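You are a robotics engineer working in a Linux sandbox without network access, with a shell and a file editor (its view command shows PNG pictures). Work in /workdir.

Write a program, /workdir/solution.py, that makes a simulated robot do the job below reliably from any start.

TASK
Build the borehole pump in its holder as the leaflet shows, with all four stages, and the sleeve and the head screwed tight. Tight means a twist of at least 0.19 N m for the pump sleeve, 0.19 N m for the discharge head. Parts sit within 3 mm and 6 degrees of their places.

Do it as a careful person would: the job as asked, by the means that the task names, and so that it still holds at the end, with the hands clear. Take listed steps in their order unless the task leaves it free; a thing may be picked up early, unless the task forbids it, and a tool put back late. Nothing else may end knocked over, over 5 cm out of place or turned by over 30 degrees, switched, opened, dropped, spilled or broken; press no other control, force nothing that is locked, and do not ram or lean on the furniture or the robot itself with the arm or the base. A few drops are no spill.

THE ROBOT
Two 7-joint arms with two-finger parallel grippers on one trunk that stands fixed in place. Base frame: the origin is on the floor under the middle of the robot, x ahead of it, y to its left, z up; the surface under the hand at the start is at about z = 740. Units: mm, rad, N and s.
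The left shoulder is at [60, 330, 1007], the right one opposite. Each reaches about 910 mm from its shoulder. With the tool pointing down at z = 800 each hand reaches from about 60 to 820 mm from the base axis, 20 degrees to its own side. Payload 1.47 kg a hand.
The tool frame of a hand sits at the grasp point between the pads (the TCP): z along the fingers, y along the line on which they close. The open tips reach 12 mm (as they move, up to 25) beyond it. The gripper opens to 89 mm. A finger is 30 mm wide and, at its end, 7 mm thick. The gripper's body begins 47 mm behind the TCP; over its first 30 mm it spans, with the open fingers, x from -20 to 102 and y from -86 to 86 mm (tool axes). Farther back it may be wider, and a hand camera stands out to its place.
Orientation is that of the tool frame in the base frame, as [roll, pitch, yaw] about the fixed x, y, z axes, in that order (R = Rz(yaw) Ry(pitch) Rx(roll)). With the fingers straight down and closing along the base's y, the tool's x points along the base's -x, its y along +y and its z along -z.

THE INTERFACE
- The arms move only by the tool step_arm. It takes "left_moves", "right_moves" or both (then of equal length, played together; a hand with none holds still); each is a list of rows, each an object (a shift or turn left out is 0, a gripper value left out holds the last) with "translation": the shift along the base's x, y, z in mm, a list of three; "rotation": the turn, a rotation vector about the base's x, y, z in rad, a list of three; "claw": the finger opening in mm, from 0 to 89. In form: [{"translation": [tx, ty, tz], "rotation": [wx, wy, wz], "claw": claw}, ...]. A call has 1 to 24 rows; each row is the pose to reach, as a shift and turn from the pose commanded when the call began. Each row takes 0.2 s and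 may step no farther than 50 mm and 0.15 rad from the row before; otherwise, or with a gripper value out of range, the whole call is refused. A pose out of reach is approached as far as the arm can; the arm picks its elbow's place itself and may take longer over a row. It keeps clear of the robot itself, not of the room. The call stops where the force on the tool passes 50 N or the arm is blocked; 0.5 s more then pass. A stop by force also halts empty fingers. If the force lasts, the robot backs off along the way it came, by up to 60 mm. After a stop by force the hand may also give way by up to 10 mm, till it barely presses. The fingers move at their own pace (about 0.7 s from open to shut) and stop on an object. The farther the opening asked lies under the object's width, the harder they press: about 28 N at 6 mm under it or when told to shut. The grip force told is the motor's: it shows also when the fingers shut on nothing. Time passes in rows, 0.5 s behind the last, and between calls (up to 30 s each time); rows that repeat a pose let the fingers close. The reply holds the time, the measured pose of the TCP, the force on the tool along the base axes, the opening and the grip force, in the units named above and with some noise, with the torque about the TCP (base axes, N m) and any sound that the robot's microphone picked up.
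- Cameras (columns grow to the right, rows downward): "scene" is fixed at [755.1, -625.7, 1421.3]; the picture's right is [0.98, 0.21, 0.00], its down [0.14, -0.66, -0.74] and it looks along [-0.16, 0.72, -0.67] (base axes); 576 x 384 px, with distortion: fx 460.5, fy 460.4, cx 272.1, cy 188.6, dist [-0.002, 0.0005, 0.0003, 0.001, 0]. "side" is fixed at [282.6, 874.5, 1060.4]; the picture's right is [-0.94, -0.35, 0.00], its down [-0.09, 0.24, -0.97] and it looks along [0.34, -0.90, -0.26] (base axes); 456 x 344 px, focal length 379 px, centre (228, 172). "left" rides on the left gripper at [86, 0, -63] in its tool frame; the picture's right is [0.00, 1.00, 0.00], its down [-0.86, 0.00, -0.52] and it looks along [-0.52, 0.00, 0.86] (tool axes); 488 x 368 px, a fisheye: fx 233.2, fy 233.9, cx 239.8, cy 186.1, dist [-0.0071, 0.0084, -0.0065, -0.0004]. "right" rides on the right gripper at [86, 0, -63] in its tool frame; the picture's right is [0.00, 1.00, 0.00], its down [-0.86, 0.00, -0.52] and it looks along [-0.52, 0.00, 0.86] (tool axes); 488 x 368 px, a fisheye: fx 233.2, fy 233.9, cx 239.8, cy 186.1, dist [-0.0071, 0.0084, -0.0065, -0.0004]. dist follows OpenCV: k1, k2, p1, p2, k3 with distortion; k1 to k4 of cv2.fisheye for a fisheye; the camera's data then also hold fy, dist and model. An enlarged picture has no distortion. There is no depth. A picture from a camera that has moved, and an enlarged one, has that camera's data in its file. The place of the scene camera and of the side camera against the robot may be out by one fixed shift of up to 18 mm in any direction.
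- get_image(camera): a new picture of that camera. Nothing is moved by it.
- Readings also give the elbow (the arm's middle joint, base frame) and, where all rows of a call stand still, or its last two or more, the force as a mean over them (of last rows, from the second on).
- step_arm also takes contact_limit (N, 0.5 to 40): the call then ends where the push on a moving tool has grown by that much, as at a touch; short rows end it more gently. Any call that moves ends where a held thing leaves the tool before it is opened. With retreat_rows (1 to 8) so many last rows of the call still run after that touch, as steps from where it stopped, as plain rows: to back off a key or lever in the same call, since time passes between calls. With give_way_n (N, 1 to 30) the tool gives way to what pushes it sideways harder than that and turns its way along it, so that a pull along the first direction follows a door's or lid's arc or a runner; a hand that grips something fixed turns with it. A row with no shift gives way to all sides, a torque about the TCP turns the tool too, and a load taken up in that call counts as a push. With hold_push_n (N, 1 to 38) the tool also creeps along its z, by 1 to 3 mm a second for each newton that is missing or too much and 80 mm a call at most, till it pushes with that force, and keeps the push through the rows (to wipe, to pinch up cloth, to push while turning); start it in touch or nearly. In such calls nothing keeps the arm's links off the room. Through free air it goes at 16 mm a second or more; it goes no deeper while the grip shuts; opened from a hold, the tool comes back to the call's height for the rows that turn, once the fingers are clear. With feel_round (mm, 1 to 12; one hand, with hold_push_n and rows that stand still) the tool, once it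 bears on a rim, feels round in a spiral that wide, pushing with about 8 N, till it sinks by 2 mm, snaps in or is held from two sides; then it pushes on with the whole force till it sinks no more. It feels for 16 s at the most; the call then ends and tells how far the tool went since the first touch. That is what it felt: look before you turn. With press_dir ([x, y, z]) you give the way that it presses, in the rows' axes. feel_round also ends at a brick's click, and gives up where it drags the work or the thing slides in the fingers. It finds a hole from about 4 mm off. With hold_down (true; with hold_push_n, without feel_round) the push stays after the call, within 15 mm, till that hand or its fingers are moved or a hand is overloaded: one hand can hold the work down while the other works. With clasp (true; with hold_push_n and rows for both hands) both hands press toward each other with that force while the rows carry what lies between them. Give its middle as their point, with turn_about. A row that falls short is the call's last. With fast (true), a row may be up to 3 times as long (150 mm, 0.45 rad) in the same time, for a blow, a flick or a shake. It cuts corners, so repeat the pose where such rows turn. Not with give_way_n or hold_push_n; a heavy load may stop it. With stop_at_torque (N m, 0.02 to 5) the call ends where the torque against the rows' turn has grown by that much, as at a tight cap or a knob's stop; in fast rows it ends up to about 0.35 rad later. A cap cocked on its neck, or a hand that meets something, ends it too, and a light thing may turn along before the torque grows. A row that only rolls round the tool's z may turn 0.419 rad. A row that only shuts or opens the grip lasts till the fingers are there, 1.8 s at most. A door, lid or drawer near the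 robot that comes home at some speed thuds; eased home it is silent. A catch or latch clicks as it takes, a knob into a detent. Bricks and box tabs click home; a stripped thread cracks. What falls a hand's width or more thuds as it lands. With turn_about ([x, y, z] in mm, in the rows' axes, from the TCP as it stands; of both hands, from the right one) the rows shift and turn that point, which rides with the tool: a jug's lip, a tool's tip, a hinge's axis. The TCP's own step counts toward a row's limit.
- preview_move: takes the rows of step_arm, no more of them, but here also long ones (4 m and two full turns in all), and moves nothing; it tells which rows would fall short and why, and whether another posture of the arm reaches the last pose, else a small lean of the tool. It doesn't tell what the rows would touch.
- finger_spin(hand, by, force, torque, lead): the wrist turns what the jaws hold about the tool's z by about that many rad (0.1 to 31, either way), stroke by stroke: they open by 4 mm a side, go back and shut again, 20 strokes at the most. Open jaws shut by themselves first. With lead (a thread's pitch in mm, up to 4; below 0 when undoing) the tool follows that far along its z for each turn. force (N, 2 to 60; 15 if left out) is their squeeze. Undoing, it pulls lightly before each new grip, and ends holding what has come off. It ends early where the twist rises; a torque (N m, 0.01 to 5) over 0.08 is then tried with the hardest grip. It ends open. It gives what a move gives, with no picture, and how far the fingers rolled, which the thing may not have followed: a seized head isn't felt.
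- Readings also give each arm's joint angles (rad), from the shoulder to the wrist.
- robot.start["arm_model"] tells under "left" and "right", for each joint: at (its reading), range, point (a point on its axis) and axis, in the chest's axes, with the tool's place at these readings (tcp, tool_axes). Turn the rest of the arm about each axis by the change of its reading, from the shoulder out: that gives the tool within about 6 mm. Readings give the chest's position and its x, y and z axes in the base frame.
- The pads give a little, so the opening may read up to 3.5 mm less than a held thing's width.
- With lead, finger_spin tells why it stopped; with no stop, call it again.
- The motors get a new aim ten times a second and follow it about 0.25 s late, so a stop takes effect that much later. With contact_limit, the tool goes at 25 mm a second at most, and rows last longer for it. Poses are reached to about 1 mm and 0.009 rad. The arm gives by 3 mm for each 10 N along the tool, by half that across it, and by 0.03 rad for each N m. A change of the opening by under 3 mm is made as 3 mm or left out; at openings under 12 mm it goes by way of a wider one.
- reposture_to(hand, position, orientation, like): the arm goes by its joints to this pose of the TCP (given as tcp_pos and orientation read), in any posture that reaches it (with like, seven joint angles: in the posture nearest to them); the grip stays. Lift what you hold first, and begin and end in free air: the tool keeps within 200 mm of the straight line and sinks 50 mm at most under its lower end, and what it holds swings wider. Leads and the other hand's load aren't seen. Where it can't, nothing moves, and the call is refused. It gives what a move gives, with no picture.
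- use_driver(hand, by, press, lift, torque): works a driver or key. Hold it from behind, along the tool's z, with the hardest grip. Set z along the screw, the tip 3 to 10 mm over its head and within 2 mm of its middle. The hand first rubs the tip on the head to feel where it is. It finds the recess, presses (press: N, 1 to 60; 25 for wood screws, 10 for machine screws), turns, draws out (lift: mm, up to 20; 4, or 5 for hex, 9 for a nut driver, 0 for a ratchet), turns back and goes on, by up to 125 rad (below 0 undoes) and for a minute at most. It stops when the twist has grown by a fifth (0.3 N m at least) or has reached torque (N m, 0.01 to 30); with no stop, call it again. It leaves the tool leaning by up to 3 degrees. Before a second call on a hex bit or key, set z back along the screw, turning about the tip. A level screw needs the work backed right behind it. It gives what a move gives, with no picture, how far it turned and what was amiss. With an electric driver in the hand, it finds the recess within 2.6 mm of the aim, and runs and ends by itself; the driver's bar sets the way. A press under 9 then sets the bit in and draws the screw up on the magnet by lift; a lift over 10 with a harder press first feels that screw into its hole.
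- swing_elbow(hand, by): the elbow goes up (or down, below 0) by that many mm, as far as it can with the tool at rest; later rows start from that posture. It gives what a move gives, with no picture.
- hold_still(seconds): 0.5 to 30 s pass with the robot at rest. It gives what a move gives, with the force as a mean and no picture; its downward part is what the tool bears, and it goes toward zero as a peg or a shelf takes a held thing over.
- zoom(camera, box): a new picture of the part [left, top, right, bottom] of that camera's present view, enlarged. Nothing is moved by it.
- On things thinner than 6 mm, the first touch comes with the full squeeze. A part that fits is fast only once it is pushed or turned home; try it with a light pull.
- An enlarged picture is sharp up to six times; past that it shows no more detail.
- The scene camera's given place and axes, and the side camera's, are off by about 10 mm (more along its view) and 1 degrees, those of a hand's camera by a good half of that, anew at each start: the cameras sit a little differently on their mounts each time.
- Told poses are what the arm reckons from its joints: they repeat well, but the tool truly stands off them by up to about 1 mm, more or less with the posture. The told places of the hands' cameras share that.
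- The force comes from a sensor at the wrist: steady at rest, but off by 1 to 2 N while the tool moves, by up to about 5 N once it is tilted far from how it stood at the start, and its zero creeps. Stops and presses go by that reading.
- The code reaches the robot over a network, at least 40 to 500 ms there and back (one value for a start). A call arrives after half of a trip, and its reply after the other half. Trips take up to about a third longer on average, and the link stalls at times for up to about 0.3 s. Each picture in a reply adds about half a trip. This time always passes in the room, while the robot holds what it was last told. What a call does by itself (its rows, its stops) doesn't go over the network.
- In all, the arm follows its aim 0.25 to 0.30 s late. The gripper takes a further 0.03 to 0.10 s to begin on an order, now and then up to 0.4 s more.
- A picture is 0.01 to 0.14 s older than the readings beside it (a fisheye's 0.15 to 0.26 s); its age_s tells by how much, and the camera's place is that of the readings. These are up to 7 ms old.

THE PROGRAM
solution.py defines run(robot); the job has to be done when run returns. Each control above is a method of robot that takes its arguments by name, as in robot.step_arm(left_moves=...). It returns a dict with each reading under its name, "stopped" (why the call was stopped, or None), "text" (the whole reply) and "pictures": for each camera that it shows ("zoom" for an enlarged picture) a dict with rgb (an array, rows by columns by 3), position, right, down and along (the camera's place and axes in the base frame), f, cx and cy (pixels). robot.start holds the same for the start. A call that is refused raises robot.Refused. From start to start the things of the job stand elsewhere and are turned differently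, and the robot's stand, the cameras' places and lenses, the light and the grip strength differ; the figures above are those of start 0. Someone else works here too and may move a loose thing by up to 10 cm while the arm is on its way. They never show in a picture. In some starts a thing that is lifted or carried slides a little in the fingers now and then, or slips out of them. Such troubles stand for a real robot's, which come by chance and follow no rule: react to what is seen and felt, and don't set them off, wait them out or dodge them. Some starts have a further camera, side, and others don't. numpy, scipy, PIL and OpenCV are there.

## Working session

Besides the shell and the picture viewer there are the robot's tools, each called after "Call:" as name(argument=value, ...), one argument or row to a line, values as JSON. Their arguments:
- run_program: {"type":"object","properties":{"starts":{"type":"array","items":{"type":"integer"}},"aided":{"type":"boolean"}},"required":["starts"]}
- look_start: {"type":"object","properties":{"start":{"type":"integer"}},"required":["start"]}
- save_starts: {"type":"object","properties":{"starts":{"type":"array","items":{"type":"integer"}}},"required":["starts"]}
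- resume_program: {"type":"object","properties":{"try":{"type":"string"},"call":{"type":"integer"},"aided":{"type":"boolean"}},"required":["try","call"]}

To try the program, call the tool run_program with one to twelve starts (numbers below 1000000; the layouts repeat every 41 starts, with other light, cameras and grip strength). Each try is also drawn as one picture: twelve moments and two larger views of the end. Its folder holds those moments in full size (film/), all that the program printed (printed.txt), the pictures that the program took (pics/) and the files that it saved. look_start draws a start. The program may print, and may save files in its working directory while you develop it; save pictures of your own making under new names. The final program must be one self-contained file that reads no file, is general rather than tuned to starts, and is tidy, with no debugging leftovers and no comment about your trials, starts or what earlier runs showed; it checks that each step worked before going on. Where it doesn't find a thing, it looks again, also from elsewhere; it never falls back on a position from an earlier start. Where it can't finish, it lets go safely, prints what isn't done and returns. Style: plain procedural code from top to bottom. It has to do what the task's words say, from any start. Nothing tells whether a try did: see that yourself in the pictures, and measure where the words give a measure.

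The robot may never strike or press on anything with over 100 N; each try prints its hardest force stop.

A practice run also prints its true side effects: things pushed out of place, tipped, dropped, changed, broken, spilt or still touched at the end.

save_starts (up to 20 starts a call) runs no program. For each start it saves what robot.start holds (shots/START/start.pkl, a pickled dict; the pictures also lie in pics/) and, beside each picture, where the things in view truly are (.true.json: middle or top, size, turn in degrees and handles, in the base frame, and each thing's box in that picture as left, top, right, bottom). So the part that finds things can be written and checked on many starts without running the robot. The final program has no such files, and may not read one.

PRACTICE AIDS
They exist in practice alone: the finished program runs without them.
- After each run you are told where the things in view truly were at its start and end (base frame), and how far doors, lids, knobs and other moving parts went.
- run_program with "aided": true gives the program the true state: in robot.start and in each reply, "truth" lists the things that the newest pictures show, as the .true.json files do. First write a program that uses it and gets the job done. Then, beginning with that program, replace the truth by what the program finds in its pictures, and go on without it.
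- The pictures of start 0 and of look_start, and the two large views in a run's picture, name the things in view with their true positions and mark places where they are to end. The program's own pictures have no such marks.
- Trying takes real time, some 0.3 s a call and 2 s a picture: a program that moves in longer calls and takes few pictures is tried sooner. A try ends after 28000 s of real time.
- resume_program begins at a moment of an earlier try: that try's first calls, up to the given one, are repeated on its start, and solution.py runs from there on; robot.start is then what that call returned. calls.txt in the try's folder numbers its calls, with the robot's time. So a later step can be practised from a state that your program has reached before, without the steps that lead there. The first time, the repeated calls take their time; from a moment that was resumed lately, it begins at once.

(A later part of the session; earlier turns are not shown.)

```bash
cd /workdir; cat src/g_plan.py
```

```text
# ---------------------------------------------------------------- choosing poses

def tip(opening):
    """How far the finger tips reach beyond the TCP."""
    return np.sqrt(55 ** 2 - (opening / 2 - 9.03) ** 2) - 30.04


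def gripper(opening):
    """Points on the hand, in the tool's axes."""
    points = [(x, side * (opening / 2 + out), tip(opening) - back) for x in (-15, -5, 5, 15) for side in (1, -1)
              for out, back in ((0, 0), (7, 0), (13, 10), (14, 25), (20, 43), (31, 60), (42, 76))]
    points += [(x, y, -47) for x in (-22, 0, 22) for y in range(-52, 53, 13)]
    points += [(x, y, z) for x in (-35, 35) for y in range(-52, 53, 13) for z in (-60, -90)]
    points += [(x, y, z) for x in range(44, 105, 15) for y in (-14, 0, 14) for z in (-56, -88)]
    points += [(-57, y, z) for y in (-17, 0, 17) for z in (-92, -115, -135)]
    return np.vstack([points] + [ring(48, z) for z in (-120, -170, -220, -270)])


def room(points, ignored=()):
    """How far points are from everything known on the table."""
    things = [other for other in [S.holder, S.leaflet] + S.stack + S.parts if other]
    return np.min([gap(other, points) for other in things if not any(other is part for part in ignored)]
                  + [np.full(points.shape[:-1], 999)], 0)


def effort(hand, places, rots, opening, ignored=(), back=80):
    """What it costs to bring the tool to these poses along its own axis (infinite: it cannot)."""
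    places, rots = np.reshape(places, (-1, 3)), np.reshape(rots, (-1, 3, 3))
    joints, cost = posture(hand, places, rots)
    cost = np.maximum(cost, posture(hand, places - back * rots[:, :, 2], rots)[1])
    elbows, wrists = chain(hand, joints)[3][:, 3:5].transpose(1, 0, 2)
    cost[room(np.linspace(wrists, elbows, 8)).min(0) < 65] = np.inf
    robot = np.vstack([np.linspace(shoulder(OTHER[hand]), parking(OTHER[hand]), 4), S.chest - [60, 0, 0]])
    near = np.linalg.norm((np.stack([wrists, places])[:, :, None] - robot)[..., :2], axis=-1).min((0, 2))
    cost += np.maximum(330 - near, 0) / 25
    for spot in S.barred[hand]:
        cost += 5 * (np.linalg.norm((places - WRIST * rots[:, :, 2] - spot)[:, :2], axis=1) < 70)
    for i in np.flatnonzero(np.isfinite(cost)):
        points = places[i] + gripper(opening) @ rots[i].T
        clear = room(np.vstack([points - way * rots[i][:, 2] for way in (0, back / 4, back / 2, back)]), ignored).min()
        cost[i] += max(0, 14 - clear) ** 2 / 40 if clear > 1.5 and points[:, 2].min() > TABLE + 0.5 else np.inf
    return cost


def view_from(target, sides, slopes, distance, radius):
    """Looks at a target from the easiest of these sides; a slope is the angle from straight above."""
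    options = []
    for hand, slope in product(HANDS, slopes):
        out, poses = bearing(hand, target), []
        for side in sides:
            ray = np.sin(slope) * heading(side) + np.cos(slope) * UP
            if room(target + np.arange(40, distance, 10)[:, None] * ray, S.parts).min() < 15:
                continue
            for lean in (0, 0.3, 0.6, 0.9):
                for yaw in np.pi + np.arange(-4, 5) * 0.5:
                    rot = turn(lean * heading(out - np.pi / 2)) @ aim(out + yaw)
                    off = np.linalg.norm(ray - rot @ [np.sin(0.4), 0, -np.cos(0.4)])
                    if off < 0.4:
                        poses.append((target + distance * ray - rot @ CAMERA_PLACE, rot, off + lean / 3))
        if poses:
            places, rots, costs = zip(*poses)
            costs = effort(hand, places, rots, 89, back=0) + costs + 0.3 * arrived(hand, parking(hand), 10)
            options.append((costs.min() + 4 * abs(slope - slopes[0]), hand, places[costs.argmin()], rots[costs.argmin()]))
    cost, hand, place, rot = min(options, key=lambda option: option[0], default=[np.inf] * 4)
    if not np.isfinite(cost):
        return None
    travel(hand, place, rot, 89)
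    return look(hand, target, radius)


def free_spots():
    """Places on the table with room round them that the arm next to the pump reaches, the roomiest first."""
    spots = np.array([(x, y, TABLE) for x in range(390, 661, 30) for y in range(-330, 451, 30)], float)
    spots = spots[np.linalg.norm((spots - shoulder(nearer_hand(S.holder.place)))[:, :2], axis=1) < 620]
    clear = np.minimum(room(spots + 8 * UP), room(spots + 50 * UP))
    return spots[np.argsort(-np.minimum(clear, 140), kind='stable')[:40:2]]


# ---------------------------------------------------------------- looking round

def sweep(nudge=0.0):
    """Pictures of the whole table, by hand."""
    views = {hand: [] for hand in HANDS}
    for hand, rows in (('left', (440, 190)), ('right', (-320, -60))):
        for y, columns in zip(rows, ((0, 1), (1, 0))):
            for far in columns:
                target, rot = np.array([460 + 275 * far, y + nudge, TABLE]), aim(np.pi, 0.52 * far)
                travel(hand, viewpoint(target, rot, 0.28, 390), rot)
                views[hand].append(look(hand, target, 215))
    return views


def calibrate(hand):
    """Learns how the hand's camera sits from four views of the holder."""
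    target, out = S.holder.place + 8 * UP, bearing(hand, S.holder.place)
    views = []
    fingers(hand, 89)
    for yaw, slant, distance in ((1.7, 0.55, 305), (np.pi, 0.55, 300), (np.pi, 0.05, 400), (-1.7, 0.55, 305)):
        rot = turn(0.3 * heading(out - np.pi / 2)) @ aim(out + yaw)
        travel(hand, viewpoint(target, rot, slant, distance), rot)
        views.append(look(hand, target, 105))
    fingers(hand, 50)
    tcp, rot = pose(hand)
    mount, holder, matches = fit_mount(views, S.holder, look(hand, tcp + 12 * rot[:, 2], 52), finger_edges(tcp, rot))
    note('mount', hand, mount * [1, 1, 1, 100, 100, 100], holder.place, np.array(matches))
    if np.mean(matches[:-1]) < 0.6 or matches[-1] < 0.7:
        raise Trouble('the holder is not seen clearly')
    S.mount[hand], S.holder = mount, holder


def get_bearings():
    """Finds the holder, the leaflet and the parts, and sets the cameras right."""
    for nudge in (0, 60, -60):
        views = sweep(nudge)
        S.holder = find_holder(views['left'] + views['right'])
        try:
            if S.holder is None:
                raise Trouble('the holder is not found')
            calibrate('right')
            calibrate('left')
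        except Trouble as trouble:
            print(trouble)
            continue
        views = [corrected(view, S.mount[hand]) for hand in HANDS for view in views[hand]]
        S.leaflet = find_leaflet(views)
        S.parts = find_parts(views, missing())
        if missing():
            take_stock()
        return
    raise Trouble('the holder is not found')


def missing():
    """The kinds of the parts that are neither built in nor known on the table."""
    kinds = [kind for kind, _ in STEPS[len(S.stack):]]
    for part in S.parts:
        kinds.remove(part.kind)
    return kinds


def nearer_hand(place):
    return min(HANDS, key=lambda hand: np.linalg.norm(place - shoulder(hand)))


def study(kind, middle):
    """Looks at a place from two sides; returns the part of this kind that is there, if there is one."""
    out, radius = bearing(nearer_hand(middle), middle), 130 if kind in ('body', 'sleeve') else 75
    views = [view_from(middle, out + side * np.array([1.3, 1.8, 2.3, 2.7]), (0.6, 0.35), 290, radius) for side in (1, -1)]
    views = [view for view in views if view]
    part = fit_pose(kind, middle, views) if views else None
    return part if part and room(middle_of(part)) > 0 else None


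def still_there(part, views):
    scores = [result[0] for result in [likeness(part, view, 4) for view in views] if result]
    return max(scores, default=1) > 0.3


def take_stock(place=None):
    """Brings the list of parts up to date: round a place and then, while one is missing, all over the table."""
    for nudge in (0, 40, -40)[place is None:]:
        if nudge:
            views = sum(sweep(nudge).values(), [])
        else:
            target = np.array([*place[:2], TABLE])
            sides = bearing(nearer_hand(target), target) + np.arange(12) * np.pi / 6
            views = [view for view in [view_from(target, sides, (0, 0.25, 0.5), 370, 190)] if view]
        open_views = [without(view, S.stack) for view in views]
        S.parts = [part for part in S.parts if still_there(part, open_views)]
        note('missing', nudge, missing())
        S.arrow_read &= 'sleeve' not in missing()
        for kind in dict.fromkeys(missing() if views else []):
            for middle in strays(views, kind)[:missing().count(kind) + 1]:
                if kind in missing() and room(middle) > 0:
                    S.parts += [part for part in [study(kind, middle)] if part]
        if not missing():
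            return


def search(kind):
    """The parts of a kind; if none is known, the table is looked over anew."""
    if not any(part.kind == kind for part in S.parts):
        take_stock()
    parts = [part for part in S.parts if part.kind == kind]
    if not parts:
        raise Trouble(f'the {kind} is not found')
    return parts


def find_anew(part):
    """Forgets where a part was thought to be, and looks round for it."""
    S.parts = [other for other in S.parts if other is not part]
    take_stock(middle_of(part))


def confirm(part, view):
    """Fits a part on the table to a close view; if it is not there, looks round for it."""
    points, tangents = edges_of(part, view)
    offsets = shifts(9, 0.6)
    matches = edge_match(view, points + offsets[:, None], tangents)
    middle, lying = middle_of(part), abs(part.rot[2, 2]) < 0.9

    def moved(numbers):
        rot = turn([0, 0, numbers[2] * lying])
        return rot, middle - rot @ middle + [*numbers[:2], 0]

    def sights(numbers):
        rot, shift = moved(numbers)
        return [(view, points @ rot.T + shift, tangents @ rot.T)]
    numbers = refine(sights, offsets[matches.argmax()], [1, 1, 0.03], (2.5, 1.5, 0.8, 0.5)[1 - lying:])
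    note('locate', part.kind, matches.max(), edge_match(*sights(numbers)[0]), numbers)
    if edge_match(*sights(numbers)[0]) < 0.38:
        find_anew(part)
        raise Trouble(f'the {part.kind} is no longer where it was')
    rot, shift = moved(numbers)
    part.place, part.rot = rot @ part.place + shift, rot @ part.rot


def best_yaw(part, view, groups, period):
    """The part's turn that lays its marks best on the picture's edges.

    Marks are lines (start, end) in groups; one counts while it is on the side of the camera."""
    yaws, scores = np.arange(0, period, 0.02), []
    shares = np.linspace(0.1, 0.9, 10)[:, None, None]
    for yaw in yaws:
        scores.append(0)
        for group, all_round in groups:
            lines = np.array(group) @ (part.rot @ turn([0, 0, yaw])).T
            near = all_round | (lines.sum(1)[:, :2] @ (view['eye'] - part.place)[:2] > 0)
            starts, ways = lines[near, 0], lines[near, 1] - lines[near, 0]
            scores[-1] += edge_match(view, part.place + starts + shares * ways, ways / 20).mean()
    scores = np.array(scores)
    scores = scores + np.roll(scores, 1) + np.roll(scores, -1)
    note('yaw', part.kind, np.degrees(yaws[scores.argmax()]), scores.max() / 3, np.median(scores) / 3)
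    return part.rot @ turn([0, 0, yaws[scores.argmax()]])


def body_turn(body, view):
    """The body's axes: x along the flats of its foot, toward a corner of its hexagon shaft."""
    shaft = [[5.77 * heading(k * np.pi / 3) + z * UP for z in (52, 122)] for k in range(6)]
    ribs = [[23.6 * heading((k + 0.5) * np.pi / 2 + side) + z * UP for z in (13, 30)]
            for k in range(4) for side in (-0.106, 0.106)]
    flats = [[(-18, y, 0), (18, y, 0)] for y in (-22, 22)]
    flats += [[(x, y, 0), (x, y, 8)] for x in (-18.1, 18.1) for y in (-22, 22)]
    return best_yaw(body, view, [(shaft, False), (ribs, False), (flats, False)], np.pi)


def bore_turn(impeller, view):
    """The impeller's axes: x toward a corner of its hexagon bore."""
    bore = [[6.1 * heading(angle) + 19 * UP for angle in np.array([k, k + 1]) * np.pi / 3] for k in range(6)]
    return best_yaw(impeller, view, [(bore, True)], np.pi / 3)
```

```bash
cd /workdir; cat src/h_hold.py src/i_build.py
```

```text
# ---------------------------------------------------------------- picking up and putting down

def carried():
    """The held part, where it is now."""
    tcp, rot = pose(S.held.hand)
    return thing(S.held.kind, tcp + rot @ S.held.place, rot @ S.held.rot)


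def tool_for(place, rot):
    """The pose of the tool that brings the held part to this pose."""
    tool = rot @ S.held.rot.T
    return place - tool @ S.held.place, tool


def upright_grip(part, yaw, tilt, aside=0):
    """The tool's pose for a part that stands; aside moves the part across the pads."""
    width, height, lowest = GRIP[part.kind]
    aside = aside - 15 * np.sin(tilt)
    height = max(height, lowest + 15 * abs(np.sin(tilt)) + aside * np.sin(tilt))
    rot = aim(yaw, tilt)
    return part.place + height * UP - rot @ [aside, 0, tip(width)], rot


def yaw_of(rot):
    return np.arctan2(-rot[0, 1], rot[1, 1])


def plan_upright(parts, seat=None):
    """The cost, hand, part and pose of the easiest grip on one of these standing parts.

    With a seat, the way over the pump counts too. Parts near the pump go first."""
    options = [(np.inf, None, parts[0], None)]
    for (tilt, aside), part, hand in product(UPRIGHT_GRIPS, parts, HANDS):
        cost = 2.5 * abs(tilt) + abs(aside) / 4 + min(np.linalg.norm(part.place - S.holder.place) - 130, 0) / 30
        if cost > min(option[0] for option in options) or np.linalg.norm(part.place - shoulder(hand)) > 950:
            continue
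        yaws = yaw_of(part.rot) + np.arange(0, 6.28, np.pi / 3 if part.kind == 'body' else np.pi / 12)
        poses = [upright_grip(part, yaw, tilt, aside) for yaw in yaws]
        costs = effort(hand, *zip(*poses), GRIP[part.kind][0] + 14, [part])
        if seat is not None and np.isfinite(costs.min()):
            above = thing(part.kind, [*S.holder.place[:2], max(seat, stack_top() + 10)])
            there = posture(hand, *zip(*[upright_grip(above, yaw, tilt) for yaw in np.arange(12) * np.pi / 6]))[1]
            cost += min(2 * np.maximum(there, np.roll(there, 1)).min(), 4)
        options.append((cost + costs.min(), hand, part, poses[costs.argmin()]))
    note('plan', min(options, key=lambda option: option[0])[:2])
    return min(options, key=lambda option: option[0])


def close_on(hand, part, place):
    """Shuts the fingers on a part if the tool is at its place. Returns whether they hold it."""
    width = GRIP[part.kind][0]
    gripped = arrived(hand, place, 2.5) and fingers(hand, width - 8)
    note('grip', part.kind, gripped, pose(hand)[0] - place, np.degrees(np.arccos(min(1, -pose(hand)[1][2, 2]))))
    if abs(gripped - width + 0.5) > 2.6:
        fingers(hand, width + 14)
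        line(hand, pose(hand)[0] - 80 * pose(hand)[1][:, 2])
        find_anew(part)
        raise Trouble(f'the {part.kind} was not gripped')
    tcp, rot = pose(hand)
    S.held = thing(part.kind, (part.place - tcp) @ rot, rot.T @ part.rot)
    S.held.hand, S.held.width = hand, gripped
    S.parts = [other for other in S.parts if other is not part]
    on_shaft = np.linalg.norm((part.place - S.holder.place)[:2]) < 10
    line(hand, tcp + max(60, on_shaft * (stack_top() + 10 - part.place[2])) * UP)


def take(hand, part, grip):
    """Looks at the part from near by, grips it and lifts it."""
    offset, axes = (grip[0] - part.place) @ part.rot, part.rot.T @ grip[1]
    travel(hand, grip[0] - 80 * grip[1][:, 2], grip[1], GRIP[part.kind][0] + 14)
    radius, size = corners(part.kind).max(0)
    confirm(part, look(hand, part.place + part.rot[:, 2] * size / 2, max(size / 2 + 20, radius + 45)))
    place, rot = part.place + part.rot @ offset, part.rot @ axes
    line(hand, place - 45 * rot[:, 2], rot)
    line(hand, place, rot, touch=8)
    close_on(hand, part, place)


def sight_held(view, doubt):
    """Corrects the held part's place between the fingers from a view of it."""
    tcp, tool = pose(S.held.hand)
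    points, tangents = edges_of(carried(), view)
    points, tangents = (points - tcp) @ tool, tangents @ tool
    rays = points[:, None] + np.linspace(0.02, 0.8, 40)[:, None] * (CAMERA_PLACE - points[:, None])
    behind = ((np.abs(rays[..., 0]) < 16) & (rays[..., 2] < tip(S.held.width) + 1)
              & (np.abs(np.abs(rays[..., 1]) - S.held.width / 2 - 7) < 7.5)).any(1)
    shown = ~behind & (sample(view['free'], project(view, tcp + points @ tool.T)) > 0)
    points, tangents = points[shown], tangents[shown]

    def sights(numbers):
        rot = tool @ turn([0, numbers[3], 0])
        return [(view, points @ rot.T + tcp + tool @ numbers[:3], tangents @ rot.T)]
    offsets = np.array([(x, y, z) for x, z, _ in shifts(9, 1) for y in (-1, 0, 1)])
    slid = [(edge_match(view, sight[1] + (offsets @ tool.T)[:, None], sight[2]), pitch)
            for pitch in np.arange(-0.3, 0.31, 0.06) for sight in sights([0, 0, 0, pitch])]
    matches, pitch = max(slid, key=lambda found: found[0].max())
    free = refine(sights, [*offsets[matches.argmax()], pitch], [1, 1, 1, 0.05], (1.0, 0.6, 0.4))
    level = np.c_[np.linalg.svd(tool[2:])[2][1:].T]
    flat = refine(lambda numbers: sights([*(level @ numbers), 0]), [0, 0], [1, 1], (1.5, 0.8, 0.4))
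    flat = np.append(level @ flat, 0)
    scores = [edge_match(*sights(numbers)[0]) for numbers in (flat, free)]
    note('held', S.held.kind, flat, free, np.array(scores))
    slid = doubt or np.linalg.norm((free - flat) * [1, 1, 1, 40]) > 4.5
    numbers = free if slid and scores[1] > scores[0] + 0.06 else flat
    if max(scores) < 0.4:
        raise Trouble(f'the {S.held.kind} sits askew in the fingers')
    rot = turn([0, numbers[3], 0])
    S.held.place, S.held.rot = rot @ S.held.place + numbers[:3], rot @ S.held.rot
    note_truth(carried())


def let_go():
    """Opens the fingers a little; returns the part as it was left."""
    hand, part, width = S.held.hand, carried(), S.held.width
    S.held = None
    fingers(hand, width + 11)
    return part


def draw_back(hand, way=80):
    tcp, rot = pose(hand)
    line(hand, tcp - way * rot[:, 2])


def put_down(rot, next_grip=None):
    """Sets the held part on a free place, leaning as these axes do, and opens the fingers round it.

    The place suits a further grip as well, if one is given in the part's axes."""
    hand, kind = S.held.hand, S.held.kind
    goals = [resting(kind, spot, turn([0, 0, yaw]) @ rot) for spot in free_spots() for yaw in np.arange(8) * np.pi / 4]
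    costs = np.array([0.005 * i if room(skin(goal)).min() > 15 else np.inf for i, goal in enumerate(goals)])
    for offset, axes in [tool_for(np.zeros(3), np.eye(3))] + [next_grip] * bool(next_grip):
        places = np.array([goal.place + goal.rot @ offset + 11 * UP for goal in goals])
        costs += effort(hand, places, [goal.rot @ axes for goal in goals], S.held.width + 14)
    note('put', kind, costs.min(), goals[costs.argmin()].place)
    if not np.isfinite(costs.min()):
        raise Trouble(f'there is no free place for the {kind}')
    goal = goals[costs.argmin()]
    travel(hand, *tool_for(goal.place + 60 * UP, goal.rot))
    line(hand, *tool_for(goal.place - 45 * UP, goal.rot), touch=5)
    S.parts.append(resting(kind, middle_of(let_go()), goal.rot))
    return S.parts[-1]


def set_aside(rot=np.eye(3)):
    """Leaves the held part on a free place, standing unless other axes are given."""
    hand = S.held.hand
    part = put_down(rot)
    draw_back(hand)
    return part


# ---------------------------------------------------------------- building

def stack_top():
    return max([TABLE + 16] + [part.place[2] + corners(part.kind)[:, 1].max() for part in S.stack])


def shift_in(view, points, tangents, step):
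    """The level shift that lays these edges best on the picture, and how well they match there."""
    offsets = shifts(4, step)
    start = offsets[edge_match(view, points + offsets[:, None], tangents).argmax()]
    shift = refine(lambda numbers: [(view, points + [*numbers, 0], tangents)], start[:2], [1, 1], (1.6 * step, 1.2 * step))
    return shift, edge_match(view, points + [*shift, 0], tangents)


def sight_axis(hand, view):
    """Where this hand has to bring the next part. The shaft's tip tells that best while it is in sight."""
    tips = S.tips[hand]
    if 0 < len(S.stack) <= 12:
        shift, match = shift_in(view, S.holder.place + ring(2, 154), np.cross(UP, ring(1, 0)), 0.25)
        note('axis', 'tip', shift, match)
        if match > 0.8:
            tips.append(S.holder.place[:2] + shift)
        if tips:
            return tips[-1]
    top = [part for part in [S.holder] + S.stack if part.kind not in ('screen', 'sleeve')][-1]
    shift, match = shift_in(view, *edges_of(top, view), 0.5)
    note('axis', top.kind, shift, match, np.mean(tips, 0) - top.place[:2] if tips else None)
    seen = top.place[:2] + shift * (match > 0.35)
    return (seen + np.mean(tips, 0)) / 2 if tips and top.kind == 'poppet' else seen


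def easiest_turn(seat, height, turns):
    """Which of these turns of the held part the arm brings over the pump and down with most ease."""
    poses = [tool_for(S.holder.place * [1, 1, 0] + z * UP, rot) for rot in turns
             for z in (height, max(seat, height - 110))]
    costs = posture(S.held.hand, *zip(*poses))[1].reshape(-1, 2).max(1)
    costs = costs + [0.1 * abs((yaw_of(tool) - bearing(S.held.hand, S.holder.place)) % (2 * np.pi) - np.pi)
                     for _, tool in poses[::2]]
    return turns[costs.argmin()] if costs.min() < 1.6 else None


def insert(seat):
    """Lowers the held part onto its seat. Returns False if the arm cannot get there with this grip."""
    hand, kind = S.held.hand, S.held.kind
    period = {'body': np.pi, 'impeller': np.pi / 3}.get(kind, np.pi / 12)
    turns = [S.holder.rot @ turn([0, 0, np.pi / 2 + yaw]) for yaw in np.arange(0, 6.28, period)]
    height = max(stack_top(), TABLE + 154) + 10
    for attempt in range(4):
        rot = easiest_turn(seat, height, turns)
        if rot is None:
            return False
        beside = S.holder.place + 70 * heading(yaw_of(tool_for(S.holder.place, rot)[1]))
        beside[2] = height
        if attempt == 0:
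            travel(hand, *tool_for(beside, rot))
        else:
            line(hand, *tool_for(beside, rot))
        top = np.array([*S.holder.place[:2], min(seat, stack_top())])
        view = look(hand, (beside + 10 * UP + top) / 2, 100)
        sight_held(view, attempt > 0)
        if kind == 'impeller':
            S.held.rot = pose(hand)[1].T @ bore_turn(carried(), view)
            rot = min(turns, key=lambda option: np.abs(option - carried().rot).sum())
        axis = sight_axis(hand, view)
        tcp, tool = tool_for(np.append(axis, stack_top() + 10), rot)
        if kind == 'body':
            line(hand, *tool_for(np.append(axis, height), rot))
        line(hand, tcp, tool)
        if np.abs(pose(hand)[0] - tcp)[:2].max() > 0.55:
            line(hand, tcp, tool)
        goal = tool_for(np.append(axis, seat), rot)[0]
        if S.stack:
            shaft = np.append(axis, S.stack[0].place[2] + 146)
            goal[2] += max(0, (-43.5 - (shaft - goal) @ tool[:, 2]) / -tool[2, 2])
        stopped = line(hand, goal + 0.5 * UP, tool, touch=6)
        short = pose(hand)[0][2] - goal[2]
        note('lower', kind, stopped, short, pose(hand)[0] - goal, S.now[hand + '_wrist_force'])
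        if short < SLACK.get(kind, 3):
            return True
        line(hand, tcp, tool)
    raise Trouble(f'the {kind} does not go onto its seat')


def height_on_pump(hand, kind, seat):
    """How far over its seat a part is seen on the pump; None if it is not seen there."""
    part = thing(kind, [*S.holder.place[:2], seat])
    top = part.place + UP * min(corners(kind)[:, 1].max(), 46 if kind == 'body' else 999)
    place = viewpoint(top, pose(hand)[1], 0.5, 180)
    place[2] = max(place[2], stack_top() + 35, top[2] + 50)
    park(OTHER[hand])
    line(hand, place, claw=70)
    view = look(hand, top + 15 * UP, 70)
    points, tangents = edges_of(part, view)
    heights, offsets = np.arange(-3, 100.0), shifts(2.25, 0.75)
    matches = edge_match(view, points + (heights[:, None, None] * UP + offsets)[:, :, None], tangents).max(1)
    note('seated', kind, heights[matches.argmax()], matches.max(), matches[np.abs(heights) < 3].max(), matches[np.abs(heights) > 8].max())
    if matches[heights <= 3].max() > max(0.42, matches.max() - 0.1):
        return 0
    return heights[matches.argmax()] if matches.max() > 0.5 else None


def seated(kind, seat):
    """Finds out where the part went that last left the fingers. Returns True if it is on its seat."""
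    (hand, part), S.loose = S.loose, None
    if part.kind == kind and np.linalg.norm((part.place - S.holder.place)[:2]) < 40:
        height = height_on_pump(hand, kind, seat)
        if height == 0:
            return True
        if height:
            S.parts.append(thing(kind, [*S.holder.place[:2], seat + height]))
            if move_away(S.parts[-1]):
                find_anew(S.parts[-1])
            return False
    take_stock(part.place)
    return False


def screw_tight(kind, seat):
    """Screws down the part that rests on its thread. One that binds early or does not catch is lifted off."""
    hand = nearer_hand(S.holder.place)
    part = thing(kind, [*np.mean(S.tips[hand] or [S.holder.place[:2]], 0), seat + THREAD[kind]])
    S.loose = hand, part
    place, rot = upright_grip(part, bearing(hand, part.place) + np.pi, 0)
    travel(hand, place + 45 * UP, rot, GRIP[kind][0] + 11)
    line(hand, place, rot, touch=10)
    if not arrived(hand, place, 4):
        raise Trouble(f'the fingers do not get round the {kind}')
    S.loose, turned = None, 0
    for _ in range(3):
        reply = call('finger_spin', hand=hand, by=14, force=20, torque=2 * TIGHT, lead=PITCH)
        turned += abs(reply['fingers rolled'])
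        note('spin', kind, reply['fingers rolled'], reply['stopped'], pose(hand)[0] - place)
        if 'rose to the torque' in str(reply['stopped']):
            if turned > 12:
                draw_back(hand, 45)
                return
            call('finger_spin', hand=hand, by=-turned - 2, force=40, lead=-PITCH)
            break
    part.place[:2] = pose(hand)[0][:2]
    close_on(hand, part, pose(hand)[0])
    raise Trouble(f'the {kind} does not come tight')


def move_away(part):
    """Moves a loose part to where it has room. Returns False if no grip is to be had on it."""
    if part.kind == 'sleeve' and not S.arrow_read:
        read_arrow(part)
    if not upright(part):
        return stand_up(part)
    cost, hand, _, grip = plan_upright([part])
    if np.isfinite(cost):
        take(hand, part, grip)
        set_aside()
    return np.isfinite(cost)


def make_room(part):
    """Moves the nearest neighbour that can be gripped away from a part."""
    others = [other for other in S.parts if other is not part and gap(other, skin(part)).min() < 60]
    if not any(move_away(other) for other in sorted(others, key=lambda other: gap(other, skin(part)).min())):
        raise Trouble(f'there is no way to grip the {part.kind}')


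def clear_holder():
    """Moves late parts away from the holder, where the growing pump would bar the way to them."""
    for part in list(S.parts):
        if part.kind in dict(STEPS[10:]) and np.linalg.norm(part.place - S.holder.place) < 78 and upright(part):
            move_away(part)


def bring(kind, seat):
    """Takes a part of this kind onto its seat and lets go of it there."""
    for _ in range(6):
        parts = sorted(search(kind), key=upright, reverse=True)
        if kind == 'sleeve' and not S.arrow_read:
            read_arrow(parts[0])
        if not upright(parts[0]):
            if not stand_up(parts[0]):
                make_room(parts[0])
            continue
        if kind == 'sleeve' and not S.arrow_read:
            raise Trouble('the arrow on the sleeve is not seen')
        if kind == 'body':
            view = view_from(parts[0].place + 45 * UP, np.arange(12) * np.pi / 6, (0.85, 0.6), 270, 80)
            if view is None:
                raise Trouble('the body is out of reach')
            confirm(parts[0], view)
            parts[0].rot = body_turn(parts[0], view)
        cost, hand, part, grip = plan_upright(list(filter(upright, parts)), seat)
        if not np.isfinite(cost):
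            make_room(part)
            continue
        take(hand, part, grip)
        if insert(seat):
            S.loose = hand, let_go()
            draw_back(hand, 60)
            return
        set_aside()
    raise Trouble(f'the {kind} cannot be brought over the pump')


def free_hand():
    """Puts down what a hand still holds, upright if the grip allows it."""
    if S.held:
        find_anew(set_aside(np.eye(3) if carried().rot[2, 2] > 0.9 else carried().rot))


def build_in(kind, seat):
    """Does one step of the leaflet, and starts it again where something goes wrong."""
    for _ in range(6):
        try:
            save_state()  # note
            free_hand()
            if not S.loose:
                if not S.stack:
                    clear_holder()
                bring(kind, seat + THREAD.get(kind, 0))
            if not seated(kind, seat + THREAD.get(kind, 0)):
                continue
            if kind in THREAD:
                screw_tight(kind, seat)
                if height_on_pump(nearer_hand(S.holder.place), kind, seat) != 0:
                    break
            S.stack.append(thing(kind, [*S.holder.place[:2], seat]))
            return
        except (Trouble, S.robot.Refused) as trouble:
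            note('TROUBLE', trouble)
            print(f'Trying again: {trouble}.')
    raise Trouble(f'the {kind} could not be built in')
```

```bash
cd /workdir; cat src/j_sleeve.py src/l_notes.py src/z_main.py src/y_exp.py src/y_drop.py
```

```text
# ---------------------------------------------------------------- standing parts up

def label_end(sleeve, view):
    """Above 0 if the label is seen near the sleeve's top, below 0 if near its foot, else 0."""
    level = np.log(sample(view['rgb'], project(view, wall(sleeve, view))).mean(2) + 20)
    printed = np.abs(np.diff(level, axis=1)) > 0.15
    surplus = printed[:, -24:].mean() - printed[:, :24].mean()
    note('label', surplus)
    return surplus * (abs(surplus) > 0.025)


def read_arrow(sleeve):
    """Looks round the sleeve for its label and turns the sleeve's axes the way of the arrow."""
    if abs(sleeve.rot[2, 2]) > 0.9:
        sides, slopes = np.arange(5) * 0.8 * np.pi, (0.9, 0.7)
    else:
        sides, slopes = np.arctan2(*sleeve.rot[1::-1, 2]) + np.array([1.57, -1.57]), (0.9, 0.7, 0.5, 0.25, 0)
    for side in sides:
        view = view_from(middle_of(sleeve), side + np.array([-0.4, 0, 0.4]), slopes, 280, 90)
        if view is None:
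            continue
        confirm(sleeve, view)
        end = label_end(sleeve, view)
        if end < 0:
            vars(sleeve).update(vars(reversed_(sleeve)))
        if end:
            S.arrow_read = True
            return


def cross_grips(kind):
    """Grips across a part at any tilt against its axis, in the part's axes, the hand on its -x side."""
    width, grips = GRIP[kind][0], []
    lying = resting(kind, [0, 0], leaning(0, LYING[kind]))
    for side, tilt, band, aside, depth in product((0, np.pi), np.arange(16) * 0.2, BANDS[kind],
                                                  (-11, -6, 0, 6, 11), (3, 8, 14)):
        rot = turn([0, -tilt, 0]) @ aim(side)
        place = band * UP - rot @ [aside, 0, tip(width) - depth]
        points = place + gripper(width + 2) @ rot.T
        stands = points[:, 2].min() > -6 and tilt < (1.45 if side else 0.85)
        lies = (lying.place + points @ lying.rot.T)[:, 2].min() > TABLE + 1 and abs(tilt - LYING[kind]) < 1.1
        if (stands or lies) and gap(thing(kind, [0, 0, 0]), points).min() > 0.3:
            cost = (abs(aside) + 14 - depth) / 12 + (max(tilt - 0.8, 0) if stands else 3)
            grips.append(SimpleNamespace(cost=cost, side=side, tilt=tilt, place=place, rot=rot, points=points,
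                                         stands=stands, lies=lies))
    sides = {grip.side for grip in grips if grip.stands and grip.lies}
    return sorted([grip for grip in grips if grip.stands or grip.side in sides], key=lambda grip: grip.cost)


def plan_across(part, grips):
    """The cost, the hand, the grip and the part's axes that suit it, for the easiest of these grips."""
    options = {}
    for spin in range(30):
        axes = part.rot @ turn([0, 0, spin * np.pi / 15])
        for grip in grips:
            if axes[2] @ grip.rot[:, 2] < -0.4 and part.place[2] + (grip.points @ axes[2]).min() > TABLE + 1:
                options.setdefault((spin, grip.side, grip.tilt), (grip, axes))
    options = list(options.values())
    if not options:
        return np.inf, None, grips[0], None
    rots = np.array([axes @ grip.rot for grip, axes in options])
    places = [part.place + axes @ grip.place for grip, axes in options]
    costs = [grip.cost for grip, _ in options] + 1.5 * np.abs(rots[:, 2, 1]) + 2 * (1 + rots[:, 2, 2])
    costs = np.array([effort(hand, places, rots, GRIP[part.kind][0] + 14, [part]) + costs for hand in HANDS])
    hand, best = np.unravel_index(costs.argmin(), costs.shape)
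    return costs.min(), HANDS[hand], *options[best]


def stand_up(part):
    """Stands up a part that lies, leans or is upside down. Returns False if no grip is to be had on it.

    Where the first grip does not allow it, the part is laid down and the loosened fingers pivot round it."""
    grips = cross_grips(part.kind)
    cost, hand, grip, axes = plan_across(part, grips)
    note('across', part.kind, cost, hand, grip.side, grip.tilt, grip.stands)
    if not np.isfinite(cost):
        return False
    part.rot = axes
    take(hand, part, (part.place + axes @ grip.place, axes @ grip.rot))
    if not grip.stands:
        grip = min([other for other in grips if other.stands and other.lies and other.side == grip.side],
                   key=lambda other: other.cost + abs(other.tilt - LYING[part.kind] / 2))
        part = put_down(leaning(0, LYING[part.kind]), (grip.place, grip.rot))
        place = part.place + part.rot @ grip.place
        line(hand, place, part.rot @ grip.rot, touch=8)
        close_on(hand, part, place)
    part = set_aside()
    if part.kind != 'sleeve':
        find_anew(part)
    return True


def note(*args):
    np.set_printoptions(precision=2, suppress=True, linewidth=200, legacy='1.25')
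    with open('notes.txt', 'a') as f:
        print(int(S.now['clock']), *[round(float(a), 2) if isinstance(a, (float, np.floating)) else a for a in args], file=f)


def traced(name, args):
    hand = args.get('hand') or args.get('camera') or ('left' if 'left_moves' in args else 'right')
    try:
        reply = getattr(S.robot, name)(**args)
    except S.robot.Refused as refusal:
        note('REFUSED', name, hand, args.get('position'), str(refusal)[:300])
        raise
    S.seen = reply
    S.count = getattr(S, 'count', 0) + 1
    if 'left_tcp_pos' in reply and name != 'zoom':
        known = ('clock', 'left_', 'right_', 'chest')
        extra = [l for l in reply['text'].splitlines() if not l.startswith(known)]
        with open('trace.txt', 'a') as f:
            print(S.count, reply['clock'], name[:4], hand[0], reply[hand + '_tcp_pos'], reply[hand + '_orientation'], reply[hand + '_grip_width'],
                  reply[hand + '_wrist_force'], reply[hand + '_joint angles'], extra, file=f)
    return reply


def note_truth(part):
    names = {'body': 'inlet body', 'bush': 'shaft bush', 'seat': 'valve seat'}
    things = [t for t in S.seen.get('truth') or [] if names.get(part.kind, part.kind) in t['name']]
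    if things:
        middle = part.place + part.rot[:, 2] * corners(part.kind)[:, 1].max() / 2
        t = min(things, key=lambda t: np.linalg.norm(t['centre'] - middle))
        tool = pose(S.held.hand)[1]
        error = (middle - t['centre']) @ turn([0, 0, yaw_of(tool)])
        note('TRUTH', part.kind, error, 'tilt', t.get('tilt'), np.degrees(np.arccos(min(1, part.rot[2, 2]))),
             'yaw', (np.degrees(np.arctan2(part.rot[1, 0], part.rot[0, 0])) - t['yaw'] + 30) % 60 - 30)


def true_things(kind=None):
    names = {'inlet body':'body','inlet screen':'screen','stage impeller':'impeller','stage diffuser':'diffuser','bearing spider':'spider','flanged shaft bush':'bush','valve seat':'seat','valve poppet':'poppet','pump sleeve':'sleeve','discharge head':'head'}
    return [dict(t, kind=names[t['name']]) for t in S.seen.get('truth') or [] if t['name'] in names and kind in (None, names[t['name']])]


KEPT = ('mount', 'holder', 'leaflet', 'stack', 'parts', 'held', 'tips', 'loose', 'arrow_read', 'count', 'arms', 'lens')


def save_state():
    import pickle
    pickle.dump({key: getattr(S, key) for key in KEPT}, open(f'state_{S.count}.pkl', 'wb'))


def begin(robot):
    import pickle
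    S.robot, S.now, S.arms = robot, robot.start, robot.start.get('arm_model')
    S.chest = np.array(robot.start['chest position'])
    S.mount = {hand: np.zeros(6) for hand in HANDS}
    S.stack, S.parts, S.held, S.tips, S.loose, S.holder, S.leaflet = [], [], None, {hand: [] for hand in HANDS}, None, None, None
    S.arrow_read, S.barred = False, {hand: [] for hand in HANDS}
    if robot.start['clock'] > 0:
        vars(S).update(pickle.load(open('/workdir/tmp/state.pkl', 'rb')))
        return
    S.lens = {hand: dict(robot.start['pictures'][hand], rgb=np.zeros((368, 488, 0))) for hand in HANDS}
    get_bearings()
    note([(p.kind, round(p.score, 2)) for p in S.parts])


def run(robot):
    try:
        begin(robot)
        for kind, seat in STEPS[len(S.stack):]:
            build_in(kind, TABLE + seat)
        print('The pump is built, with the sleeve and the head screwed tight.')
    except (Trouble, robot.Refused) as trouble:
        print(f'Stopped: {trouble}. Not done:', ', '.join(kind for kind, _ in STEPS[len(S.stack):]))
    for clear_up in (free_hand, lambda: park('left'), lambda: park('right')):
        try:
            clear_up()
        except (Trouble, robot.Refused) as trouble:
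            print(f'While clearing up: {trouble}.')


def show(tag, hand, kind):
    call('zoom', camera='scene', box=[150, 0, 450, 300])
    for t in true_things(kind):
        note(tag, t['kind'], t['centre'], t.get('tilt'), t.get('yaw'), pose(hand)[0], S.now[hand + '_grip_width'], S.now[hand + '_wrist_force'], S.now[hand + '_moment'])


def run(robot):
    begin(robot)
    hand = min(HANDS, key=lambda hand: np.linalg.norm(pose(hand)[0] - S.holder.place))
    kind = 'head' if robot.start['clock'] > 300 else 'body'
    show('start', hand, kind)
    reply = call('step_arm', **{hand + '_moves': [{}] * 2}, hold_push_n=8, feel_round=4, press_dir=[0, 0, -1])
    note(reply['stopped'], [l for l in reply['text'].splitlines() if not l.startswith(('left_', 'right_', 'chest'))])
    show('felt', hand, kind)
    fingers(hand, S.now[hand + '_grip_width'] + 11)
    show('open', hand, kind)


def shot(name, view, extra):
    import pickle
    pickle.dump(dict({k: v for k, v in view.items() if k not in ('edges', 'free', 'rgb')}, rgb=np.uint8(view['rgb']), **extra), open(name + '.pkl', 'wb'))


def run(robot):
    begin(robot)
    rng = np.random.default_rng(int(S.holder.place[0] * 100))
    done = set()
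    for n, part in enumerate(sorted(S.parts, key=lambda p: rng.random())):
        if part.kind in ('sleeve',):
            continue
        try:
            cost, hand, part, grip = plan_upright([part])
            if cost > 3:
                continue
            take(hand, part, grip)
            other = HANDS[hand == 'left']
            if part.kind not in done and UNDER:
                done.add(part.kind)
                rot = aim(SIDE[hand] * np.pi / 2, 1.35)
                travel(hand, np.array([480, SIDE[hand] * 40, 1010]), rot)
                middle = middle_of(carried())
                rot = aim(-SIDE[hand] * np.pi / 2, 1.35)
                line(other, np.array([480, -SIDE[hand] * 330, 1010]), aim(np.pi))
                swing(other, np.array([480, -SIDE[hand] * 200, 1010]), rot)
                line(other, viewpoint(middle, rot, 0.3, 230), rot)
                shot('under_' + part.kind, look(other, middle, 50), dict(part=carried()))
                line(other, np.array([480, -SIDE[hand] * 250, 1010]), rot)
            spot = free_spots(40)[:20][rng.integers(20)] * [0, 1, 1] * [1, 0.7, 1] + [rng.uniform(450, 620), 0, 0]
            rot = turn([0, 0, np.pi - yaw_of(grip[1])]) @ grip[1]
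            speed = rng.choice([0, 20, 40]) * heading(rng.uniform(0, 6.28))
            travel(hand, spot + 225 * UP - 3 * speed, rot)
            width, S.held = S.held.width, None
            call('step_arm', **{hand + '_moves': [dict(translation=(speed * i).tolist(), claw=width + 4 if i > 2 else width - 8) for i in range(1, 6)]})
            call('hold_still', seconds=3)
            view = view_from(spot, bearing(nearer_hand(spot), spot) + [2.5, np.pi, 3.8], (0, 0.25, 0.5), 370, 190)
            things = true_things()
            new = [t for t in things if t['kind'] == part.kind and all(np.linalg.norm(p.place[:2] - t['centre'][:2]) > 8 for p in S.parts)]
            note('DROP', part.kind, np.linalg.norm(speed), [(np.array(t['centre']) - spot, t['tilt']) for t in new])
            shot(f'drop_{n}_top', view, dict(things=things, new=new, kind=part.kind, parts=S.parts))
            for t in new[:1]:
                S.parts.append(thing(part.kind, [*t['centre'][:2], TABLE]))
                for k, side in enumerate((0.9, -0.9) * (t['tilt'] > 5)):
                    centre = np.array(t['centre'])
                    view = view_from(centre, bearing(nearer_hand(centre), centre) + np.pi + side + np.array([-0.3, 0, 0.3]), (0.7, 0.5), 240, 70)
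                    if view:
                        shot(f'drop_{n}_side{k}', view, dict(new=new, kind=part.kind))
        except Trouble as trouble:
            note('TROUBLE', trouble)
            if S.held:
                set_aside()


UNDER = True
```

```bash
cd /workdir; ls runs/045* | head -40; d=$(ls -d runs/045*/*231* 2>/dev/null | head -1); echo $d; ls $d | head -30; cat $d/notes.txt | head -70; cat dev.py
```

```text
runs/045_start220:
calls.txt
film
film.png
notes.txt
pics
printed.txt
solution.py
state_115.pkl
state_137.pkl
state_158.pkl
state_179.pkl
state_200.pkl
state_222.pkl
state_246.pkl
state_269.pkl
state_291.pkl
state_313.pkl
state_334.pkl
state_354.pkl
state_376.pkl
state_397.pkl
state_454.pkl
state_66.pkl
state_94.pkl
trace.txt

runs/045_start223:
calls.txt
film
film.png
notes.txt
pics
printed.txt
solution.py
state_114.pkl
state_135.pkl
state_156.pkl
state_177.pkl
state_200.pkl

__pycache__
cal0.py
cam.py
dev.py
e.py
last.sh
lib0.py
mk.sh
mont.py
pics
prof.py
runs
shots
solution.py
src
start0
stats.py
t1.py
t10.py
t11.py
t12.py
t13.py
t14.py
t15.py
t16.py
t17.py
t18.py
t19.py
t2.py
t20.py
import json,glob,pickle,sys,numpy as np,cv2
from PIL import Image
np.set_printoptions(precision=2,suppress=True,linewidth=170)
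import os
exec(''.join(open(f).read() for f in sorted(glob.glob('/workdir/src/[a-l]_*.py'))))
NAMES={'inlet body':'body','inlet screen':'screen','stage impeller':'impeller','stage diffuser':'diffuser','bearing spider':'spider','flanged shaft bush':'bush','valve seat':'seat','valve poppet':'poppet','pump sleeve':'sleeve','discharge head':'head'}
def note(*a): pass
def truth(s):
    T={}
    for f in glob.glob(f'/workdir/shots/{s%41}/pics/*.true.json'):
        for t in json.load(open(f))['things']:
            if t['name'] in NAMES: T[(t['name'],tuple(t['centre']))]=dict(t,kind=NAMES[t['name']])
    return list(T.values())
def load(f,err=np.zeros(6)):
    p=json.load(open(f.replace('.png','.json')));p['rgb']=np.array(Image.open(f).convert('RGB'))
    v=prepared(p,err);v['raw']=p['rgb'];v['file']=f;return v
def draw(v,P,col=(255,0,0),k=1,im=None):
    if im is None: im=cv2.resize(v['raw'],None,fx=k,fy=k,interpolation=cv2.INTER_CUBIC)
    for u in (project(v,P)+0.5)*k-0.5: cv2.circle(im,(int(u[0]*16),int(u[1]*16)),16,col,-1,cv2.LINE_AA,4)
    return im
def sheet(ims,cols,out='/workdir/tmp/a.png'):
    h=max(i.shape[0] for i in ims);w=max(i.shape[1] for i in ims);M=np.zeros((h*((len(ims)+cols-1)//cols),w*cols,3),np.uint8)
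    for k,i in enumerate(ims): M[k//cols*h:k//cols*h+i.shape[0],k%cols*w:k%cols*w+i.shape[1]]=i
    Image.fromarray(M).save(out)
def setup(s=0):
    d=pickle.load(open(f'/workdir/shots/{s}/start.pkl','rb'));S.arms=d['arm_model'];S.chest=np.array(d['chest position']);S.now=d
def surveys():
    """(start, views) with calibrated cameras where the run has calibration pictures"""
    out=[]
    for d in sorted(glob.glob('/workdir/runs/02[56]_start*')):
        s=int(d.split('start')[-1]);fs=sorted(glob.glob(d+'/pics/*zoom.png'));V=[load(f) for f in fs]
        if len(fs)>=16:
            c=d+'/mount.npy'
            if not os.path.exists(c):
                h=find_holder(V[:8]);np.save(c,[fit_mount(V[12:16],h)[0],fit_mount(V[8:12],h)[0]])
            m=np.load(c);V=[corrected(v,m[i//4]) for i,v in enumerate(V[:8])]
        out.append((s,V[:8],len(fs)>=16))
    return out
def calsets(pattern):
    out=[]
    for d in sorted(glob.glob(pattern)):
        fs=sorted(glob.glob(d+'/pics/*zoom.png'))
        if len(fs)<18: continue
        V=[load(f) for f in fs[:18]];h=find_holder(V[:8])
        for hand,o in (('right',8),('left',13)):
            out.append(dict(name=d[-7:]+hand,views=[V[o],V[o+1],V[o+2],V[o+3+('028' in d)]],fingers=V[o+4-('028' in d)],holder=h))
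    return out
def runviews(d,word):
    """(note words, calibrated view, holder) for each note line holding the word"""
    calls=np.array([float(l.split()[1]) for l in open(f'{d}/calls.txt') if 'zoom' in l])
    fs=sorted(glob.glob(f'{d}/pics/*zoom.png'));M={}
    for c in calsets(d):
        v=c['fingers'];R=v['told_axes']@CAMERA_AXES.T;tcp=v['told_eye']-R@CAMERA_PLACE
        m,h,q=fit_mount(c['views'],c['holder'],v,finger_edges(tcp,R));M['right' if 'right' in c['name'] else 'left']=m
    out=[];hand='left'
    for l in open(f'{d}/notes.txt'):
        if ' plan ' in l or ' raise ' in l or ' relay ' in l: hand='right' if 'right' in l else 'left'
        if word in l:
            f=fs[np.argmin(np.abs(calls-int(l.split()[0])-0.5))];out.append((l.split(),load(f,M[hand]),h,hand))
    return out
def survey(d):
    fs=sorted(glob.glob(d+'/pics/*zoom.png'));c=d+'/mount2.pkl'
    if len(fs)<18: return None
    if not os.path.exists(c):
        M={}
        for cs in calsets(d):
            v=cs['fingers'];R=v['told_axes']@CAMERA_AXES.T;tcp=v['told_eye']-R@CAMERA_PLACE
            m,h,q=fit_mount(cs['views'],cs['holder'],v,finger_edges(tcp,R));M['right' if 'right' in cs['name'] else 'left']=m
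        pickle.dump((M,h),open(c,'wb'))
    M,h=pickle.load(open(c,'rb'))
    V=[load(f,M['left' if i<4 else 'right']) for i,f in enumerate(fs[:8])]
    S.holder=h;S.mount=M;S.leaflet=find_leaflet(V);find_parts(V,[])
    return V
def unshot(f):
    v=pickle.load(open(f,'rb'));v['raw']=v['rgb'];v['rgb']=np.float32(v['rgb']);v['edges']=edge_field(v['rgb']);v['free']=np.ones(v['rgb'].shape[:2],np.float32);return v
def zooms(d):
    """call number -> view with the run's final mounts"""
    st=pickle.load(open(sorted(glob.glob(d+'/state_*.pkl'),key=lambda f:int(f.split('_')[-1][:-4]))[0],'rb'))
    calls=[(int(l.split()[0]),float(l.split()[1])) for l in open(f'{d}/calls.txt') if 'zoom' in l and 'refused' not in l.lower()]
    fs=sorted(glob.glob(f'{d}/pics/*zoom.png'),key=lambda f:int(os.path.basename(f).split('_')[0]))
    def get(t):
        k=int(np.argmin([abs(c[1]-t-0.5) for c in calls]));j=json.load(open(fs[k].replace('.png','.json')))
        tr=[l.split() for l in open(d+'/trace.txt')];prev=[l for l in tr if float(l[1])<=calls[k][1]+0.01][-1]
        return load(fs[k],st['mount']['left' if prev[3]=='l' else 'right'])
    return get
def state(d,n):
    vars(S).update(pickle.load(open(f'{d}/state_{n}.pkl','rb')))
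def studies(pattern='runs/03[7-9]_*/study_*.pkl'):
    out=[]
    for f in sorted(glob.glob(pattern)):
        d=pickle.load(open(f,'rb'));d['file']=f
        for v in d['views']:
            v['raw']=v['rgb'];v['rgb']=np.float32(v['rgb']);v['edges']=edge_field(v['rgb']);v['free']=np.ones(v['rgb'].shape[:2],np.float32)
        out.append(d)
    return outcat: /notes.txt: No such file or directory
```

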